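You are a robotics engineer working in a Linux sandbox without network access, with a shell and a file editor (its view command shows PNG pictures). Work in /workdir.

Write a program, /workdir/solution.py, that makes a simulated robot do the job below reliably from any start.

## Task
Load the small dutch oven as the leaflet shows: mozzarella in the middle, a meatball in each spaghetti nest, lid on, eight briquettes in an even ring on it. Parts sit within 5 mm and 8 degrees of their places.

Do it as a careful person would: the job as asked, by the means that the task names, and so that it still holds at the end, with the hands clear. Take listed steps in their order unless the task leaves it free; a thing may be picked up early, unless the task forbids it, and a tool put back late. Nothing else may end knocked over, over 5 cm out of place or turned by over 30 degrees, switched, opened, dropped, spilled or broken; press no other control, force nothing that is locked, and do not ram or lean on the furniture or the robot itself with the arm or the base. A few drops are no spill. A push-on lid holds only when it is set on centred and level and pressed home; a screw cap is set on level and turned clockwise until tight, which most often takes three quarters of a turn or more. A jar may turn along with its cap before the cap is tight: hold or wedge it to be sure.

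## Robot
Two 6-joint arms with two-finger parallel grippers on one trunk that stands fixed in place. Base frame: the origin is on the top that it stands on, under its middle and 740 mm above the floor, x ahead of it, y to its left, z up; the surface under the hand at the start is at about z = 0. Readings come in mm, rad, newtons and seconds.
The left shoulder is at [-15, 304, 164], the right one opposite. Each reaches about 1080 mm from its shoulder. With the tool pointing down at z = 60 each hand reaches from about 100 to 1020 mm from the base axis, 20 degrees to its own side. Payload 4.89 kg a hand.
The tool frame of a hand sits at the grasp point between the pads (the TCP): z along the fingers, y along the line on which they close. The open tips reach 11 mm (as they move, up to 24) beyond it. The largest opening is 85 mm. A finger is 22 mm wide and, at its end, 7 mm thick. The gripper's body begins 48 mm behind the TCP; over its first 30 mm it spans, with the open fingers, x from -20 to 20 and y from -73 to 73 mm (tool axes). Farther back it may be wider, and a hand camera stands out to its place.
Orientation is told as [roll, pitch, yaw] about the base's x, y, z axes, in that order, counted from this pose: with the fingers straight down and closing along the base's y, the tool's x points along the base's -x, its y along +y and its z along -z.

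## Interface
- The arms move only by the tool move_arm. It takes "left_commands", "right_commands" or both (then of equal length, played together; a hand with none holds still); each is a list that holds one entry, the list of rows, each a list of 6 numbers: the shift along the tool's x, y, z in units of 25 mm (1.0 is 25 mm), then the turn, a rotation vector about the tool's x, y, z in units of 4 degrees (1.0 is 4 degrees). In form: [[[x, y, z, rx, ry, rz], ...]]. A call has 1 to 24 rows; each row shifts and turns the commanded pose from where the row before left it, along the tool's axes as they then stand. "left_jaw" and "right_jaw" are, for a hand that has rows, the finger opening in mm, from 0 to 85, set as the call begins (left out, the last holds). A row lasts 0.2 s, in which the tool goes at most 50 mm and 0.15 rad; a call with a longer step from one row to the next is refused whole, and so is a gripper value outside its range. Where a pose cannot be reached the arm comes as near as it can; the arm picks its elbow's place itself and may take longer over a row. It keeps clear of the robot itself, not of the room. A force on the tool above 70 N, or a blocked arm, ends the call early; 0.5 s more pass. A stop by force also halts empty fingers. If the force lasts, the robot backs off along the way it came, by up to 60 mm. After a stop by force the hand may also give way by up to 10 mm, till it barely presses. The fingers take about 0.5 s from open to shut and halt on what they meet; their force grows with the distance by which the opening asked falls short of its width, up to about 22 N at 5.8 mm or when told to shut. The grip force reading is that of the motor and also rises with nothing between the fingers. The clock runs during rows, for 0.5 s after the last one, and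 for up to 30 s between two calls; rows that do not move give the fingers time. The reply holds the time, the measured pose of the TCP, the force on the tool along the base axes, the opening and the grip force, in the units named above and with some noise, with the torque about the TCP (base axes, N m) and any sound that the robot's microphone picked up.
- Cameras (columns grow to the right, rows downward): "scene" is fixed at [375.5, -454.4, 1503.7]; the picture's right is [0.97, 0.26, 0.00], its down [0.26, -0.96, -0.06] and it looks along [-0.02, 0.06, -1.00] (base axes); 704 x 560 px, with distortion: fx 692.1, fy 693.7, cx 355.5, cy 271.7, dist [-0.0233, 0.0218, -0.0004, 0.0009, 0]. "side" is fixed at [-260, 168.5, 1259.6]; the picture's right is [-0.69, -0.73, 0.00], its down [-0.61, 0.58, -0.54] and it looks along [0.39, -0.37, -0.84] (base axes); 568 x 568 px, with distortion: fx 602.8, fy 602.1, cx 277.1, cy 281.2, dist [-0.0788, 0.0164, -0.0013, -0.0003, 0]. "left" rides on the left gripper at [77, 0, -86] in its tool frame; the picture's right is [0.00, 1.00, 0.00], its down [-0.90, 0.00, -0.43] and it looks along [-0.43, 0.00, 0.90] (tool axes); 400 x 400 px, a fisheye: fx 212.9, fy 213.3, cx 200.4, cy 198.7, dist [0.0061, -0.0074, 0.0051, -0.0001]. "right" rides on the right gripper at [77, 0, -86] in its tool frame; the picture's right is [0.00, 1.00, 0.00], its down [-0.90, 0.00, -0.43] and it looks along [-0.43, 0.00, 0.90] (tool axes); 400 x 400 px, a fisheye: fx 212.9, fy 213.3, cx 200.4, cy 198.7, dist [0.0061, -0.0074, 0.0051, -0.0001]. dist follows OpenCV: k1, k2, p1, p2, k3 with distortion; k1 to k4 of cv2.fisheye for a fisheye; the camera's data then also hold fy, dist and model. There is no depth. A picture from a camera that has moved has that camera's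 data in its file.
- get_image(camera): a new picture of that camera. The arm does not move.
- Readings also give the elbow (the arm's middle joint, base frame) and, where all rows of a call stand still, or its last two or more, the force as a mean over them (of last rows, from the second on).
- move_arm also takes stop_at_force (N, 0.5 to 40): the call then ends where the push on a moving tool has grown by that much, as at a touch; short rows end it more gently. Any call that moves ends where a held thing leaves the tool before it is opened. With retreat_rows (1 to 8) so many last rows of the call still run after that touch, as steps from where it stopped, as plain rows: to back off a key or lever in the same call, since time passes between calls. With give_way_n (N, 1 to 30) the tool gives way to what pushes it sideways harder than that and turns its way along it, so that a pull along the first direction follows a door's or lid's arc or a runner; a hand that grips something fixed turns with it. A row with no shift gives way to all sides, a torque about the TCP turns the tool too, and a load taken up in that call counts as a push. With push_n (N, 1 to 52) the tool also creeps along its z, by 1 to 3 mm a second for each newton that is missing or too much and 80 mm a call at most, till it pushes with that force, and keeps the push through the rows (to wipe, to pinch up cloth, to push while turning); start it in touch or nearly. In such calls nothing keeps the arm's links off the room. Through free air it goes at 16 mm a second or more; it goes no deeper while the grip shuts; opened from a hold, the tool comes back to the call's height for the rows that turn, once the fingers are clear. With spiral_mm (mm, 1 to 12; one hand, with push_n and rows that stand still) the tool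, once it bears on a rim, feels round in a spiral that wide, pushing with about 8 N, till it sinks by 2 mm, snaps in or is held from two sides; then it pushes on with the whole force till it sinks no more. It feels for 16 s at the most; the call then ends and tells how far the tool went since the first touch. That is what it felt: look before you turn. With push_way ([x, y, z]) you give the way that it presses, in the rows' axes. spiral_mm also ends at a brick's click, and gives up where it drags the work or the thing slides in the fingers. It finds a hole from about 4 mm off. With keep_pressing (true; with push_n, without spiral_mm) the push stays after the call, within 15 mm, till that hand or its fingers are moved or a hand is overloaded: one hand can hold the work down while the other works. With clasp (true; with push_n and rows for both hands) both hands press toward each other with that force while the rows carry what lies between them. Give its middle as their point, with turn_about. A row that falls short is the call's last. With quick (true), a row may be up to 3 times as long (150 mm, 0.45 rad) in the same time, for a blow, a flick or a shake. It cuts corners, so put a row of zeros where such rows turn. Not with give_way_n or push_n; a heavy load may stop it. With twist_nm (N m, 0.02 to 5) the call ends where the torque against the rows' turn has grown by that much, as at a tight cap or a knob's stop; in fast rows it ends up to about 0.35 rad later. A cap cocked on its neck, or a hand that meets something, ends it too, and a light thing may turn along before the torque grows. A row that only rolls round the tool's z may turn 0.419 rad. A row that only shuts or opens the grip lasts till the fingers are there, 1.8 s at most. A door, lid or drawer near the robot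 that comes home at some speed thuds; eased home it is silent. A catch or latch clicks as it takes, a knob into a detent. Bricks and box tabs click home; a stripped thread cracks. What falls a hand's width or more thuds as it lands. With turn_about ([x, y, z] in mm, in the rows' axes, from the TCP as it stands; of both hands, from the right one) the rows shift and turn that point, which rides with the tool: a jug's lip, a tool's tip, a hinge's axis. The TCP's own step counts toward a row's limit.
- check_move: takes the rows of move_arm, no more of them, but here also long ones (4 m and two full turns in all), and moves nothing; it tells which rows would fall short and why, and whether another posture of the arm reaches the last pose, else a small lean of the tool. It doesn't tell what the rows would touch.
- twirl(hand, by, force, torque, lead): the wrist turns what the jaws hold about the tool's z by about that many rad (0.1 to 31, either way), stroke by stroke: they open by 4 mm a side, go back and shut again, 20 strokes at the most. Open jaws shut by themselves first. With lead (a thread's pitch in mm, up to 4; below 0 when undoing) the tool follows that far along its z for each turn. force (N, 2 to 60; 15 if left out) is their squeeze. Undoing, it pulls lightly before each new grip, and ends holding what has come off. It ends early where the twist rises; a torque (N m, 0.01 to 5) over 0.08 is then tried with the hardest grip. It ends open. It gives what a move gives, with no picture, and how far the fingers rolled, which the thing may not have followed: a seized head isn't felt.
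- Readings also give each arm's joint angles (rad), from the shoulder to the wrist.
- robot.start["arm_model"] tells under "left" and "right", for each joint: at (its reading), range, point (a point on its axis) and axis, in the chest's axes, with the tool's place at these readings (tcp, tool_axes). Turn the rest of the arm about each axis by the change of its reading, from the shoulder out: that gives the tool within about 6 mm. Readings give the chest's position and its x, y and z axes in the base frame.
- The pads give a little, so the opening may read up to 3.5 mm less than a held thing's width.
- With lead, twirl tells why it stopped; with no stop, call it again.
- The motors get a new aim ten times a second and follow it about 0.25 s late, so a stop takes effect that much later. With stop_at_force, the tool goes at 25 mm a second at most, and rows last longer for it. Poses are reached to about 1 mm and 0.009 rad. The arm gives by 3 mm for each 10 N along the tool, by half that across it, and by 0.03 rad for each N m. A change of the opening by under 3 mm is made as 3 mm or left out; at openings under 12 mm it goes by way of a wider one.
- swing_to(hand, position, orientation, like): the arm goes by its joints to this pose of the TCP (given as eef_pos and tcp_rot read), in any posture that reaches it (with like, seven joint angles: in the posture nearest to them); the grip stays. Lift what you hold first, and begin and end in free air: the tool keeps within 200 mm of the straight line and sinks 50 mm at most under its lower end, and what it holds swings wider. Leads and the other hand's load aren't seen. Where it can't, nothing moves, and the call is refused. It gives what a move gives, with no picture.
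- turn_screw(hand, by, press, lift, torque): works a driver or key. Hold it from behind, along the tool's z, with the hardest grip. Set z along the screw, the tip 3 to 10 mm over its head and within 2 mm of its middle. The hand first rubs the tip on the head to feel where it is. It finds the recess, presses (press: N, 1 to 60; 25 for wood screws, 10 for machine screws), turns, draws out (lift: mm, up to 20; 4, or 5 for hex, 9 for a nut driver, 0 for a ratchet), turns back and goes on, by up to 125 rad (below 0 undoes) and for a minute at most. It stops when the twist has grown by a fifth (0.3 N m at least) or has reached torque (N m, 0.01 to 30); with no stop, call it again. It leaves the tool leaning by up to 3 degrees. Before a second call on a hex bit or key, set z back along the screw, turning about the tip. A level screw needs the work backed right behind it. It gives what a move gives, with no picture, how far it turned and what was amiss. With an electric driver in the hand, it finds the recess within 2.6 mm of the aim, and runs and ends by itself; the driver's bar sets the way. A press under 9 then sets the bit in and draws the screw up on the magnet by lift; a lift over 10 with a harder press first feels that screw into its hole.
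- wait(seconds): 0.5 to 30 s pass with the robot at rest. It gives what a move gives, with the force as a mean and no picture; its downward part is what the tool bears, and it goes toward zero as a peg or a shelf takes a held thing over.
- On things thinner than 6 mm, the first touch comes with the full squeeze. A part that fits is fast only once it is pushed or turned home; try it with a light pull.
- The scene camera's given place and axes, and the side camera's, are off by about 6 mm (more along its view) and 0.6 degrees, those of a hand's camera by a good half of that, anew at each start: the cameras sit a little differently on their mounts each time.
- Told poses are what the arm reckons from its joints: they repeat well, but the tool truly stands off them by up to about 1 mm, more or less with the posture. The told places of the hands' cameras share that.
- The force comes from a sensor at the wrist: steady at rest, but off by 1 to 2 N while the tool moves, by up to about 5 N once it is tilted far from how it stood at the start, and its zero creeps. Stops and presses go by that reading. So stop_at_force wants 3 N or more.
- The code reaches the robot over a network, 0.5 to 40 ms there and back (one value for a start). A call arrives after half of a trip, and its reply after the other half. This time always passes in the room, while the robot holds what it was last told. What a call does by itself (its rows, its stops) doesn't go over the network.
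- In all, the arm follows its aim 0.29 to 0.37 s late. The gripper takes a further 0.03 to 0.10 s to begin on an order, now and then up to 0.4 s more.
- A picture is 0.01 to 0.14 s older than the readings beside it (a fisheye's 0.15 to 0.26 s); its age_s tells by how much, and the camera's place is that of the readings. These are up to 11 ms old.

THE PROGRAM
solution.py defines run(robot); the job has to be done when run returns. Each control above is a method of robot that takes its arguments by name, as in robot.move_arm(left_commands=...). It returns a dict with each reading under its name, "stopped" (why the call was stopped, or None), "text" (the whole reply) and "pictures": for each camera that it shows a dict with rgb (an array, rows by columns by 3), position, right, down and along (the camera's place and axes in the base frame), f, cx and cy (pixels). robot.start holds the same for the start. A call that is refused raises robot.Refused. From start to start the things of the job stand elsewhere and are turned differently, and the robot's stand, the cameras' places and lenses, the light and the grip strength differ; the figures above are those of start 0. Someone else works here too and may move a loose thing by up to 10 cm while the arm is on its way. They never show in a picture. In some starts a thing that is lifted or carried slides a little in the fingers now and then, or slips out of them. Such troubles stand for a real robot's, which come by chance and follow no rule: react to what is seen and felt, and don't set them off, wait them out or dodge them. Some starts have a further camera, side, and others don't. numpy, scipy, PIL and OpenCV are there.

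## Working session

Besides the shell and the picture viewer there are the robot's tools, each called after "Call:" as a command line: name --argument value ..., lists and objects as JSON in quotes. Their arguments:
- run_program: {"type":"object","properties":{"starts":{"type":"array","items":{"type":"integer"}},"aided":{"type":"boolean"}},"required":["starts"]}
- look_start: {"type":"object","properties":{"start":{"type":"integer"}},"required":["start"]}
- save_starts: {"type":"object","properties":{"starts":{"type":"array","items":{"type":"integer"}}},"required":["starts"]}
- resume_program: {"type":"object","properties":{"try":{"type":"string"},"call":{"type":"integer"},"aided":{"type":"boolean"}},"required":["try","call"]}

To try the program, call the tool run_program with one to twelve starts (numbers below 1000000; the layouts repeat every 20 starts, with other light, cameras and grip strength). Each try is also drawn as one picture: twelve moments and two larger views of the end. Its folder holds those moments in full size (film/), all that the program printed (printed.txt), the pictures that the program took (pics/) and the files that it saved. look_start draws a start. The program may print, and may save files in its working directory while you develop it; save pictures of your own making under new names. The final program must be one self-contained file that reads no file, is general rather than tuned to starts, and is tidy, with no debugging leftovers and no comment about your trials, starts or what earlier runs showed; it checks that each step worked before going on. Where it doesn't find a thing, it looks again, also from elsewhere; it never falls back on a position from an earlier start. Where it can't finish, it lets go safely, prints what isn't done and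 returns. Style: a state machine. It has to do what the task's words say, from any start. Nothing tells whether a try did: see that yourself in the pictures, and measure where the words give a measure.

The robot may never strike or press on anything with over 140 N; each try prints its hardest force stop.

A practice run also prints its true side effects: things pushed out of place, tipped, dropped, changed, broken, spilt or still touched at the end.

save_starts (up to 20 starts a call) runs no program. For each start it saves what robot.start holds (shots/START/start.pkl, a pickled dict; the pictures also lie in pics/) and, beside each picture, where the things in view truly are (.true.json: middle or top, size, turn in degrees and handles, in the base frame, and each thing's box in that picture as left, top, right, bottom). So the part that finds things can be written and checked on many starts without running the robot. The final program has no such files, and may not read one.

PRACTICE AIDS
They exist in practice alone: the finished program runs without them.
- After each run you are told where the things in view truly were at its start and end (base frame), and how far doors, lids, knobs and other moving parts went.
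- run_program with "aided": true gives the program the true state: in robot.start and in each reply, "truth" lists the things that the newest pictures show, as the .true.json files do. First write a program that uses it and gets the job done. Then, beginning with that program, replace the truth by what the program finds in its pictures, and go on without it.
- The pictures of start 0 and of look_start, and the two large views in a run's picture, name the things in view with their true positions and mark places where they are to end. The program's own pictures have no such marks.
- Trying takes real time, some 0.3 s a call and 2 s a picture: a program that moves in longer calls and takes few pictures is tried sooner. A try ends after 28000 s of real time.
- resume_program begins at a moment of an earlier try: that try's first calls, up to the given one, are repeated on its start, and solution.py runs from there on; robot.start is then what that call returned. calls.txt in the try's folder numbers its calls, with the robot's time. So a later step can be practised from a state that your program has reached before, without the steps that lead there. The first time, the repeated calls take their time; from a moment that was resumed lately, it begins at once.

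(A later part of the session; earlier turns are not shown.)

```bash
cd /workdir/dev && ls && wc -l p_*.py tail.py lib.py && cat build.sh && cat p_head.py p_view.py p_kit.py
```

```text
M13.npy
build.sh
explore_head.py
geo.py
leaf.py
leafx.npy
lib.py
m005.npy
o1.txt
o2.txt
p_arm.py
p_dbg.py
p_find.py
p_head.py
p_job.py
p_kit.py
p_move.py
p_room.py
p_view.py
rooms.pkl
t1.py
t10.py
t11.py
t12.py
t13.py
t14.py
t15.py
t16.py
t17.py
t18.py
t19.py
t2.py
t20.py
t21.py
t22.py
t23.py
t3.py
t4.py
t5.py
t6.py
t7.py
t8.py
t9.py
tail.py
tr.sh
x1.py
x2.py
x3.py
x4.py
   94 p_arm.py
   40 p_dbg.py
  272 p_find.py
   68 p_head.py
  412 p_job.py
   77 p_kit.py
  241 p_move.py
  110 p_room.py
  133 p_view.py
   92 tail.py
   21 lib.py
 1560 total
#!/bin/bash
# build.sh [cheat flags | -]  : with an argument adds the dev tail
cd /workdir/dev
cat p_head.py p_view.py p_kit.py p_find.py p_arm.py p_room.py p_move.py p_job.py > /workdir/solution.py
if [ -n "$1" ]; then sed "s/__CHEAT__/'$1'/" tail.py >> /workdir/solution.py; fi
python -m py_compile /workdir/solution.py && wc -l /workdir/solution.py
"""Loads the small dutch oven: mozzarella, nests, meatballs, lid and a ring of briquettes.

Lengths are in mm and angles in rad, in the robot's base frame. A pose is
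[x, y, z, yaw, lean]: the jaws always close level, and the wrist leans towards the yaw.
"""
import math
from collections import Counter
from dataclasses import dataclass, field, replace
from enum import Enum, auto
from functools import cached_property

import cv2
import numpy as np
from scipy import ndimage
from scipy.optimize import least_squares
from scipy.spatial.transform import Rotation

DEG = math.pi / 180
UP = np.array([0.0, 0.0, 1.0])
TOOL_DOWN = np.diag([-1.0, 1.0, -1.0])
CAMERA_IN_TOOL = np.array([77.0, 0.0, -86.0])

# Sizes of the kit. The lid's heights count from its underside.
RIM_RADIUS, RIM_Z, SAUCE_RADIUS, SAUCE_Z, EAR_REACH, EAR_Z = 103.8, 104.1, 87.6, 33.4, 128.0, 95.0
LID_RADIUS, LID_FACE, LID_EDGE, LID_TOP, LID_SEAT = 107.0, 11.2, 22.5, 51.0, 99.0
BAR_LENGTH, BAR_WIDTH = 50.0, 13.0
PAGE_WIDTH, PAGE_HEIGHT, PAGE_LEAN = 420.0, 297.0, 30 * DEG
TRAY_Z, NEST_FLOOR = 4.0, 11.5

# The leaflet's plan.
NEST_RING, BRIQUETTE_RING = 52.3, 71.3


def wrap(angle, period=2 * math.pi):
    return (angle + period / 2) % period - period / 2


def heading(angle):
    """Level unit vector(s) at an angle about the base's z."""
    return np.stack([np.cos(angle), np.sin(angle), np.zeros_like(angle, float)], -1)


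def length(vectors):
    return np.sqrt(np.sum(np.square(vectors), -1))


def apart(points, others):
    """Distance in plan."""
    return length(np.asarray(points)[..., :2] - np.asarray(others)[..., :2])


def at_height(point, z):
    return np.array([point[0], point[1], z], float)


def tool_axes(poses):
    """The tool's x, y and z as the columns of a matrix."""
    ahead, lean = heading(poses[..., 3]), poses[..., 4, None]
    return np.stack([UP * np.sin(lean) - ahead * np.cos(lean),
                     heading(poses[..., 3] + math.pi / 2),
                     -UP * np.cos(lean) - ahead * np.sin(lean)], -1)


def tip_reach(opening):
    """How far the finger tips reach beyond the TCP."""
    return 24.3 - 57.15 * (1 - math.sqrt(1 - ((opening / 2 - 5.7) / 57.15) ** 2))


# ---------------------------------------------------------------- cameras

class View:
    """A picture with its camera. For a hand's camera, opening is that of the fingers."""

    def __init__(self, picture, opening=None, mount=np.zeros(6)):
        self.rgb = cv2.GaussianBlur(picture["rgb"].astype(np.float32), (0, 0), 0.7)
        left, _, right = np.linalg.svd(np.array([picture[k] for k in ("right", "down", "along")]).T)
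        self.told = np.array(picture["position"], float), left @ right
        self.focal = np.array([picture["f"], picture.get("fy", picture["f"])])
        self.middle = np.array([picture["cx"], picture["cy"]])
        self.dist = np.array(picture.get("dist", np.zeros(5)), float)
        self.fisheye = picture.get("model") == "fisheye"
        self.remount(mount)
        self.clear = np.zeros(self.rgb.shape[:2], np.uint8)
        self.clear[4:-4, 4:-4] = 1
        if opening is not None:
            self.hide_gripper(opening)

    def remount(self, mount):
        """Corrects the told place by a shift and a turn in the camera's own axes."""
        place, axes = self.told
        self.place = place + axes @ mount[:3]
        self.axes = axes @ Rotation.from_rotvec(mount[3:]).as_matrix()

    def hide_gripper(self, opening):
        rows, columns = np.indices(self.clear.shape)
        self.clear[np.hypot(columns - self.middle[0], rows - self.middle[1]) > 228] = 0
        tilt = math.atan2(0.43, 0.90)
        turn = np.array([[0, -math.cos(tilt), -math.sin(tilt)], [1, 0, 0],
                         [0, -math.sin(tilt), math.cos(tilt)]])
        half, tip = opening / 2, tip_reach(opening)
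        finger = [(12, half - 1.5, tip + 2), (12, half + 9, tip + 2), (12, half + 16, tip - 22),
                  (12, half + 16, tip - 45), (12, half - 1.5, tip - 45)]
        linkage = [(20, half - 1.5, tip - 43), (20, half + 28, tip - 40), (20, half + 52, tip - 66),
                   (20, 110, -85), (20, 0, -85)]
        body = [(20, 0, -52), (20, 60, -52), (20, 60, -110), (20, 0, -110)]
        for outline in (finger, linkage, body):
            for side in (-1, 1):
                corners = np.array([(x * way, y * side, z) for x, y, z in outline for way in (-1, 1)])
                pixels = self.lens((corners - CAMERA_IN_TOOL) @ turn)
                cv2.fillConvexPoly(self.clear, cv2.convexHull(pixels.round().astype(np.int32)), 0)

    def lens(self, points):
        """Pixels of points in the camera's axes."""
        if self.fisheye:
            radius = length(points[..., :2]) + 1e-9
            angle = np.arctan2(radius, points[..., 2])
            bent = angle * np.polyval([*self.dist[3::-1], 1], angle ** 2)
            return points[..., :2] * (bent / radius)[..., None] * self.focal + self.middle
        k1, k2, p1, p2, k3 = self.dist
        x, y = np.moveaxis(points[..., :2] / np.maximum(points[..., 2:], 1.0), -1, 0).clip(-1.2, 1.2)
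        square = x * x + y * y
        gain = np.polyval([k3, k2, k1, 1], square)
        return np.stack([x * gain + 2 * p1 * x * y + p2 * (square + 2 * x * x),
                         y * gain + 2 * p2 * x * y + p1 * (square + 2 * y * y)], -1) * self.focal + self.middle

    def project(self, points):
        return self.lens((points - self.place) @ self.axes)

    def rays(self, pixels):
        """Unit lines of sight through the pixels of a hand's camera."""
        flat = (pixels - self.middle) / self.focal
        bent = angle = length(flat) + 1e-9
        for _ in range(5):
            angle = bent / np.polyval([*self.dist[3::-1], 1], angle ** 2)
        return np.concatenate([flat * (np.sin(angle) / bent)[..., None], np.cos(angle)[..., None]], -1) @ self.axes.T

    def sample(self, image, points):
        """The image's values at a 2D array of points, and which of these are in clear sight."""
        pixels = self.project(points).astype(np.float32)
        return (cv2.remap(image, pixels, None, cv2.INTER_CUBIC),
                cv2.remap(self.clear, pixels, None, cv2.INTER_NEAREST) > 0)

    @cached_property
    def grey(self):
        return self.rgb.mean(2)

    @cached_property
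    def shade(self):
        return np.log(self.grey + 8)

    @cached_property
    def white(self):
        """The grey level of the bright things in view."""
        return np.percentile(self.grey[self.clear > 0], 90)

    @cached_property
    def red(self):
        return self.tint(1, -1, 0)

    @cached_property
    def green(self):
        return self.tint(0, 1, -1)

    def tint(self, *weights):
        """A difference of colour channels, free of brightness and of the camera's colour cast."""
        tint = self.rgb @ np.float32(weights) / (3 * self.grey + 20)
        return tint - np.median(tint[(self.clear > 0) & (np.ptp(self.rgb, axis=2) < 0.2 * self.grey + 2)])

    def sees(self, point):
        return self.sample(self.clear, point[None, None])[1].item()


def level_grid(centre, half_x, half_y, step):
    """Points of a level patch; rows run along x and columns along y."""
    x, y = np.meshgrid(np.arange(-half_x, half_x + 1e-6, step), np.arange(-half_y, half_y + 1e-6, step),
                       indexing="ij")
    return centre + np.stack([x, y, np.zeros_like(x)], -1)


def disc_mean(values, seen, inner, outer, step):
    """Mean of the seen values in a ring round each cell, and the share of the ring that is seen."""
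    span = np.arange(-math.ceil(outer / step), math.ceil(outer / step) + 1) * step
    radius = np.hypot(*np.meshgrid(span, span))
    kernel = ((radius >= inner) & (radius <= outer)).astype(np.float32)
    total, share = (cv2.filter2D(image.astype(np.float32), -1, kernel / kernel.sum(), borderType=cv2.BORDER_CONSTANT)
                    for image in (values * seen, seen))
    return total / np.maximum(share, 0.02), share


def trace(view, image, points, outward, reach):
    """How far out from each point the image rises most steeply, how steeply, and if that is in sight."""
    step = max(0.25, reach / 24)
    offsets = np.arange(-reach, reach + 1e-6, step)
    values, seen = view.sample(image, points[:, None] + outward[:, None] * offsets[:, None])
    slope = ndimage.gaussian_filter1d(values, 2, axis=1, order=1, mode="nearest") / step
    best, rows = slope[:, 1:-1].argmax(1) + 1, np.arange(len(points))
    before, peak, after = (slope[rows, best + shift] for shift in (-1, 0, 1))
    fine = (before - after) / np.minimum(2 * (before - 2 * peak + after), -1e-9)
    return offsets[best] + step * fine.clip(-1, 1), peak, seen.all(1)


# ---------------------------------------------------------------- the kit

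@dataclass(frozen=True)
class Grip:
    """One way to take a thing, with the openings to come with, to ask for and to let go with."""
    turns: tuple  # yaws of the hand against the thing's
    width: float
    opened: float
    shut: float
    released: float


@dataclass(frozen=True)
class Kind:
    name: str
    radius: float
    height: float
    grip_z: float         # the pads hold it this far above its underside ...
    bite: float           # ... and the tips reach this far past that point
    grips: tuple
    profile: tuple = ()   # (radius, z) of the edges that can make its outline
    colour: tuple = None  # red less green and green less blue, where it has a colour
    period: float = 0.0   # it looks the same after this turn; 0 if it is round


def rounded(radius, height, power):
    """The profile of a body that bulges like a ball (power 2) or a pillow."""
    return tuple((radius * (1 - abs(share) ** power) ** (1 / power), height * (1 + share) / 2)
                 for share in np.linspace(-0.9, 0.9, 19))


ANY_TURN = tuple(np.arange(0, 360, 15) * DEG)
SQUARE_TURNS = tuple(np.arange(0, 360, 90) * DEG)
MOZZARELLA = Kind("mozzarella", 18, 22, 16, 6, (Grip(ANY_TURN, 36, 46, 34.5, 42),), ((17.2, 21.5),))
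NEST = Kind("nest", 27, 26, 18, 7, (Grip(ANY_TURN, 52, 63, 49.5, 59),), ((25.5, 3), (26.3, 23)), (0.077, 0.129))
MEATBALL = Kind("meatball", 14.5, 27, 13.5, 2.5, (Grip(ANY_TURN, 29, 39, 25, 35),), rounded(14.3, 27, 2), (0.13, 0.066))
BRIQUETTE = Kind("briquette", 22, 26, 13, 4, (Grip(SQUARE_TURNS, 41, 49, 36, 45), Grip(SQUARE_TURNS, 41, 45.5, 36, 45)),
                 rounded(20.5, 26, 2.6), period=math.pi / 2)
LID = Kind("lid", LID_RADIUS, LID_TOP, 45, 16, (Grip(SQUARE_TURNS[::2], BAR_WIDTH, 34, 0, 30),
                                                Grip(SQUARE_TURNS[1::2], BAR_LENGTH, 68, 0, 64)), period=math.pi)
FOOD = (MOZZARELLA, NEST, MEATBALL)


@dataclass(eq=False)
class Spot:
    """Where a thing stands or is to stand: the middle of its underside, and its turn."""
    place: np.ndarray
    yaw: float = 0.0
    kind: Kind = None
    brim: float = 0.0  # the finger tips have to stay above this
    axis: np.ndarray = field(default_factory=UP.copy)
    match: float = 1.0  # the share of its outline that showed in the picture

    @property
    def tilt(self):
        return math.acos(min(self.axis[2], 1))

    @property
    def middle(self):
        return self.place + UP * self.kind.height / 2


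def grip_poses(spot, grip, turns, leans):
    """Poses that hold a thing on a spot, for all pairs of turn and lean."""
    poses = np.zeros((len(turns), len(leans), 5))
    poses[..., 3], poses[..., 4] = spot.yaw + np.array(turns)[:, None], leans
    poses[..., :3] = (spot.place + UP * spot.kind.grip_z
                      - tool_axes(poses)[..., 2] * (tip_reach(grip.width) - spot.kind.bite))
    lowest = poses[..., 2] - tip_reach(grip.width) * np.cos(leans) - 11 * abs(np.sin(leans))
    poses[..., 2] += np.maximum(spot.brim - lowest, 0)
    return poses


def raised(poses, height):
    return poses + np.array([0, 0, height, 0, 0])
```

```bash
cd /workdir/dev && cat p_find.py
```

```text
# ---------------------------------------------------------------- finding the large things

TABLE_MIDDLE, TABLE_HALF = np.array([350.0, 0.0, 0.0]), (450, 1000)


def find_oven(views):
    """Rough place of the oven, from the red disc of its sauce; None if it doesn't show."""
    step = 5.0
    grid = level_grid(at_height(TABLE_MIDDLE, SAUCE_Z), *TABLE_HALF, step)
    score = np.zeros(grid.shape[:2])
    for view in views:
        tint, seen = view.sample(cv2.GaussianBlur(view.red, (0, 0), 1), grid)
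        red = tint > 0.085
        inside, share = disc_mean(red, seen, 0, SAUCE_RADIUS - 6, step)
        outside, _ = disc_mean(red, seen, SAUCE_RADIUS + 12, SAUCE_RADIUS + 40, step)
        score += np.maximum(inside * share - outside, 0) ** 2
    score = ndimage.gaussian_filter(score, 2)
    best = np.unravel_index(score.argmax(), score.shape)
    return at_height(grid[best], 0) if score[best] > 0.4 ** 2 else None


def page_axes(yaw):
    """The leaflet's directions: to its reader's left, up the page and out of its face."""
    ahead = heading(yaw)
    return (heading(yaw + math.pi / 2), ahead * math.sin(PAGE_LEAN) + UP * math.cos(PAGE_LEAN),
            UP * math.sin(PAGE_LEAN) - ahead * math.cos(PAGE_LEAN))


def find_leaflet(view, oven):
    """The leaflet behind the oven, from the blank margin of its page; None if it doesn't show."""
    along = np.linspace(-0.48, 0.48, 30) * PAGE_WIDTH
    upward = np.linspace(0.03, 0.7, 15) * PAGE_HEIGHT
    border = np.array([(u, 0, 0, 1) for u in along]
                      + [(way * PAGE_WIDTH / 2, v, -way, 0) for v in upward for way in (-1, 1)])
    yellow = cv2.GaussianBlur(view.tint(0.5, 0.5, -1), (0, 0), 0.7)

    def best(middle, half, step, yaws):
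        places = level_grid(middle, *half, step).reshape(-1, 1, 3)
        found = []
        for yaw in yaws:
            axes = np.array(page_axes(yaw)[:2])
            (inner, seen), (outer, also) = (
                view.sample(yellow, places + (border[:, :2] + way * step * border[:, 2:]) @ axes) for way in (1, -1))
            score = (np.tanh((inner - outer) / 0.02) * (seen & also)).sum(1) / ((seen & also).sum(1) + 30)
            found.append((score.max(), yaw, places[score.argmax(), 0]))
        return max(found, key=lambda entry: entry[0])

    _, yaw, place = best(oven + [180, 0, 0], (110, 350), 10, np.arange(-16, 17, 4) * DEG)
    score, yaw, place = best(place, (12, 20), 4, yaw + np.arange(-3, 4) * DEG)
    return Spot(place, yaw) if score > 0.25 else None


@dataclass(frozen=True)
class Ring:
    """A circular edge, across which the feature rises outwards by at least `slope` a mm."""
    radius: float
    z: float
    feature: callable
    slope: float
    hidden_from: float  # a camera this far out on a side doesn't see the edge there


AROUND = heading(np.arange(0, 360, 3) * DEG)
OVEN_RINGS = (Ring(SAUCE_RADIUS, SAUCE_Z, lambda view: -view.red, 0.008, 100),
              Ring(RIM_RADIUS, RIM_Z, lambda view: view.grey, 1.5, 90))
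LID_RINGS = (Ring(99.2, LID_FACE, lambda view: -view.grey, 1.0, 70),
             Ring(104.6, LID_EDGE, lambda view: view.grey, 1.5, 70))
ANY_WAY = (1, 1, 1, 1, 1)
MOUNT_LEEWAY = np.array([3, 3, 3, 0.4 * DEG, 0.4 * DEG, 0.4 * DEG])


def soften(misses):
    """Takes the weight off large misses."""
    return misses / np.sqrt((np.hypot(1, misses / 0.4) + 1) / 2)


def fit_rings(views, rings, rough, free=(1, 1, 0, 0, 0), calibrate=False):
    """Fits a round thing to its edges; None if they aren't there.

    Gives its place, its axis and the cameras' mount. `free` tells which of x, y, z and the
    two tilts may change.
    """
    leeway = np.r_[np.multiply(free, [40, 40, 15, 0.15, 0.15]), MOUNT_LEEWAY * calibrate]
    images = [[ring.feature(view) for ring in rings] for view in views]

    def unpack(trial):
        values = np.zeros(11)
        values[leeway > 0] = trial * leeway[leeway > 0]
        return rough + values[:3], Rotation.from_rotvec([*values[3:5], 0]).as_matrix(), values[5:]

    def misses(trial):
        place, axes, mount = unpack(trial)
        found = []
        for view, ring, pixels in edges:
            if calibrate:
                view.remount(mount)
            centre, rays = place + ring.z * axes[:, 2], view.rays(pixels)
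            hits = view.place + rays * ((centre - view.place) @ axes[:, 2] / (rays @ axes[:, 2]))[:, None]
            found.append(length(hits - centre) - ring.radius)
        return found

    fit = np.zeros(np.count_nonzero(leeway))
    for reach in (16, 6, 3):
        place, axes, _ = unpack(fit)
        outward, edges = AROUND @ axes.T, []
        for view, features in zip(views, images):
            for ring, image in zip(rings, features):
                circle = place + ring.z * axes[:, 2] + ring.radius * outward
                offset, slope, seen = trace(view, image, circle, outward, reach)
                good = seen & (slope > ring.slope) & (outward @ (view.place - place) < ring.hidden_from)
                edges.append((view, ring, view.project(circle + offset[:, None] * outward)[good]))
        fit = least_squares(lambda trial: np.r_[soften(np.concatenate(misses(trial))), trial], fit).x
    hits = np.reshape([np.sum(abs(miss) < 1) for miss in misses(fit)], (len(views), len(rings)))
    return unpack(fit) if hits.mean(1).min() > 22 else None


def find_ears(views, centre):
    """The oven's turn: the direction, away from the robot, that is square to its ears."""
    angles = np.arange(0, 360, 0.5) * DEG
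    points = at_height(centre, EAR_Z) + heading(angles) * np.linspace(EAR_REACH - 14, EAR_REACH - 7, 5)[:, None, None]
    outside = at_height(centre, EAR_Z) + heading(angles) * np.linspace(EAR_REACH + 4, EAR_REACH + 9, 3)[:, None, None]
    flank, tip, half_width = 0, 0, 24
    for view in views:
        (ear, seen), (beyond, also) = view.sample(view.shade, points), view.sample(view.shade, outside)
        ear, seen = ear.mean(0), seen.all(0)
        rise = np.tanh(ndimage.gaussian_filter1d(ear, 1.5, order=1, mode="wrap") / 0.1) * ndimage.minimum_filter1d(seen, 7)
        flank = flank + ndimage.gaussian_filter1d(np.roll(rise, -half_width) - np.roll(rise, half_width), 2, mode="wrap")
        tip = tip + ndimage.uniform_filter1d(np.tanh((beyond.mean(0) - ear) / 0.3) * seen * also.all(0), 30, mode="wrap")
    score = (flank + tip).reshape(2, -1).sum(0)
    near = score.argmax() + np.arange(-10, 11)
    weights = np.maximum(flank.reshape(2, -1).sum(0).take(near, mode="wrap"), 0) ** 2 + 1e-9
    return wrap(np.average(near, weights=weights) * 0.5 * DEG - math.pi / 2, math.pi)


def outline_match(view, image, grid, step, points, normals, noise):
    """For each cell of a level grid, how well the image's slopes point out of an outline round it."""
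    values, seen = view.sample(image, grid)
    seen = ndimage.binary_erosion(seen, iterations=2).astype(np.float32)
    slopes = np.array([ndimage.gaussian_filter(values, 1.2, order=order) / step for order in ((1, 0), (0, 1))])
    slopes *= seen / np.sqrt(np.sum(slopes ** 2, 0) + noise ** 2)
    cells = np.round(points[:, :2] / step).astype(int)
    half, sums = abs(cells).max(), []
    for layer, weights in ((slopes[0], normals[:, 0]), (slopes[1], normals[:, 1]), (seen, 1.0)):
        kernel = np.zeros((2 * half + 1,) * 2, np.float32)
        np.add.at(kernel, tuple(cells.T + half), weights / len(cells))
        sums.append(cv2.filter2D(layer, -1, kernel, borderType=cv2.BORDER_CONSTANT))
    return (sums[0] + sums[1]) / np.maximum(sums[2], 0.7)


def peaks(score, grid, step, spacing, least):
    """The cells that are best within a spacing, best first."""
    top = (score == ndimage.maximum_filter(score, 2 * round(spacing / step) + 1)) & (score > least)
    return grid[top][np.argsort(-score[top])]


def spot_lids(view, centre, reach):
    """Rough places, best first, of what may be the lid on the level of a centre."""
    step = 3.0
    grid = level_grid(centre + UP * LID_EDGE, reach + LID_RADIUS, reach + LID_RADIUS, step)
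    score = outline_match(view, view.shade, grid, step, AROUND * LID_RINGS[1].radius, AROUND, 0.03)
    return [place - UP * LID_EDGE for place in peaks(score, grid, step, 60, 0.4) if apart(place, centre) < reach]


def find_bar(views, place, axes):
    """The direction of the lid's handle, from the long edges of its bar and from its posts."""
    angles = np.arange(0, 180, 0.5) * DEG
    along, across = heading(angles)[:, None] @ axes.T, heading(angles + math.pi / 2)[:, None] @ axes.T
    middle = place + axes[:, 2] * (LID_TOP - 1.5) + along * np.linspace(-20, 20, 15)[:, None]
    score = 0
    for view in views:
        bands, seen = zip(*(view.sample(view.shade, middle + across * shift) for shift in np.arange(-12, 12.1, 0.5)))
        seen = np.array(seen[1:]) & np.array(seen[:-1])
        score = score + np.sum(((np.diff(bands, axis=0) * seen).sum(2) / (seen.sum(2) + 3)) ** 2, 0)
    score = ndimage.gaussian_filter1d(score, 2, mode="wrap")
    return angles[score.argmax()]


def fit_lid(views, rough, free=(1, 1, 1, 0, 0)):
    """The lid near a rough place, or None. A tilted lid is given the place under its handle."""
    fit = fit_rings(views, LID_RINGS, rough, free)
    if fit is None:
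        return None
    place, axes, _ = fit
    return Spot(place + (axes[:, 2] - UP) * LID.grip_z, find_bar(views, place, axes), LID, axis=axes[:, 2])


# ---------------------------------------------------------------- finding the small parts

LEAST_MATCH = 0.62


def unlike(view, kind):
    """An image that is low on a kind of part and rises at its outline."""
    if kind.colour:
        return np.hypot(view.red - kind.colour[0], view.green - kind.colour[1]) * 5
    return view.shade * (-1 if kind is MOZZARELLA else 1)


def plan_outline(kind, yaw):
    """A part's outline of radius 1, seen from above, and its outward normals."""
    power, way = 3.0 if kind.period else 2.0, AROUND[::2]
    points = way / np.sum(abs(way) ** power, 1, keepdims=True) ** (1 / power)
    normals = np.sign(points) * abs(points) ** (power - 1)
    turn = Rotation.from_rotvec(UP * yaw)
    return turn.apply(points), turn.apply(normals / length(normals)[:, None])


def silhouette(view, spot):
    """The points of a part that make its outline in a view, and their outward normals."""
    outline, normals = plan_outline(spot.kind, spot.yaw)
    radii, heights = np.array(spot.kind.profile).T
    points = spot.place + outline[:, None] * radii[:, None] + UP * heights[:, None]
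    spread = np.sum((points - view.place) * normals[:, None], -1) / (view.place[2] - points[..., 2])
    return points[np.arange(len(points)), spread.argmax(1)], normals


def spot_parts(view, kind, centre, reach):
    """Rough spots, best first, of what may be parts of a kind on the level of a centre."""
    radius, z = max(kind.profile)
    step, image = 1.5, unlike(view, kind)
    grid = level_grid(centre + UP * z, reach + radius, reach + radius, step)
    yaws = np.arange(0, kind.period or 1e-3, 15 * DEG)
    scores = np.array([outline_match(view, image, grid, step, points * radius, normals, 0.012)
                       for points, normals in (plan_outline(kind, yaw) for yaw in yaws)])
    cells = peaks(scores.max(0), np.moveaxis(np.indices(grid.shape[:2]), 0, -1), step, radius * 0.8, 0.42)
    return [Spot(grid[row, column] - UP * z, yaws[scores[:, row, column].argmax()], kind)
            for row, column in cells[:30] if apart(grid[row, column], centre) < reach]


def fit_part(views, rough, sink=0.01):
    """Fits a part to its outline, letting its height change by about `sink`; None if it isn't one."""
    kind, spot = rough.kind, replace(rough)
    images = [unlike(view, kind) for view in views]
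    for reach in (6, 4, 2.5, 2.5):
        terms, offsets, trust = [], [], []
        for view, image in zip(views, images):
            points, normals = silhouette(view, spot)
            offset, slope, seen = trace(view, image, points, normals, reach)
            rise = np.sum((points - view.place) * normals, 1) / (view.place[2] - points[:, 2])
            turn = np.cross(points - spot.place, normals)[:, 2]
            terms.append(np.c_[normals[:, :2], rise, turn, np.ones(len(rise))][seen])
            offsets.append(offset[seen])
            trust.append(np.clip(slope[seen] / 0.03 - 0.2, 0, 1))
        terms, offsets, trust = np.concatenate(terms), np.concatenate(offsets), np.concatenate(trust)
        if len(offsets) < 22 * len(views):
            return None
        prior = np.diag((2 / np.array([30, 30, sink, 1, 0.6])) ** 2)
        pull = prior @ [0, 0, rough.place[2] - spot.place[2], 0, 0]
        change = np.zeros(5)
        for softness in (reach, 2, 1, 0.7, 0.7):
            weights = trust / (1 + ((offsets - terms @ change) / softness) ** 2)
            change = np.linalg.solve(terms.T * weights @ terms + prior, terms.T * weights @ offsets + pull)
        spot.place, spot.yaw = spot.place + change[:3], spot.yaw + change[3]
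    spot.match = np.mean(trust * (abs(offsets - terms @ change) < 1.0))
    return spot if spot.match > LEAST_MATCH and looks_like(views[0], spot) else None


def looks_like(view, spot):
    """Whether the top of a spot has its kind's colour."""
    kind = spot.kind
    shares = np.array([0.75, 0.85] if kind is NEST else [0.25, 0.55])[:, None, None]
    top = spot.place + UP * kind.height * 0.9 + AROUND * kind.radius * shares
    (red, green, grey), seen = zip(*(view.sample(image, top) for image in (view.red, view.green, view.grey)))
    if seen[0].mean() < 0.3:
        return False
    red, green, grey = (np.median(values[seen[0]]) for values in (red, green, grey))
    if kind.colour:
        return math.hypot(red - kind.colour[0], green - kind.colour[1]) < 0.04
    light = grey / view.white
    return abs(red) < 0.03 and abs(green - 0.005) < 0.035 and (light > 0.85 if kind is MOZZARELLA else light < 0.8)
```

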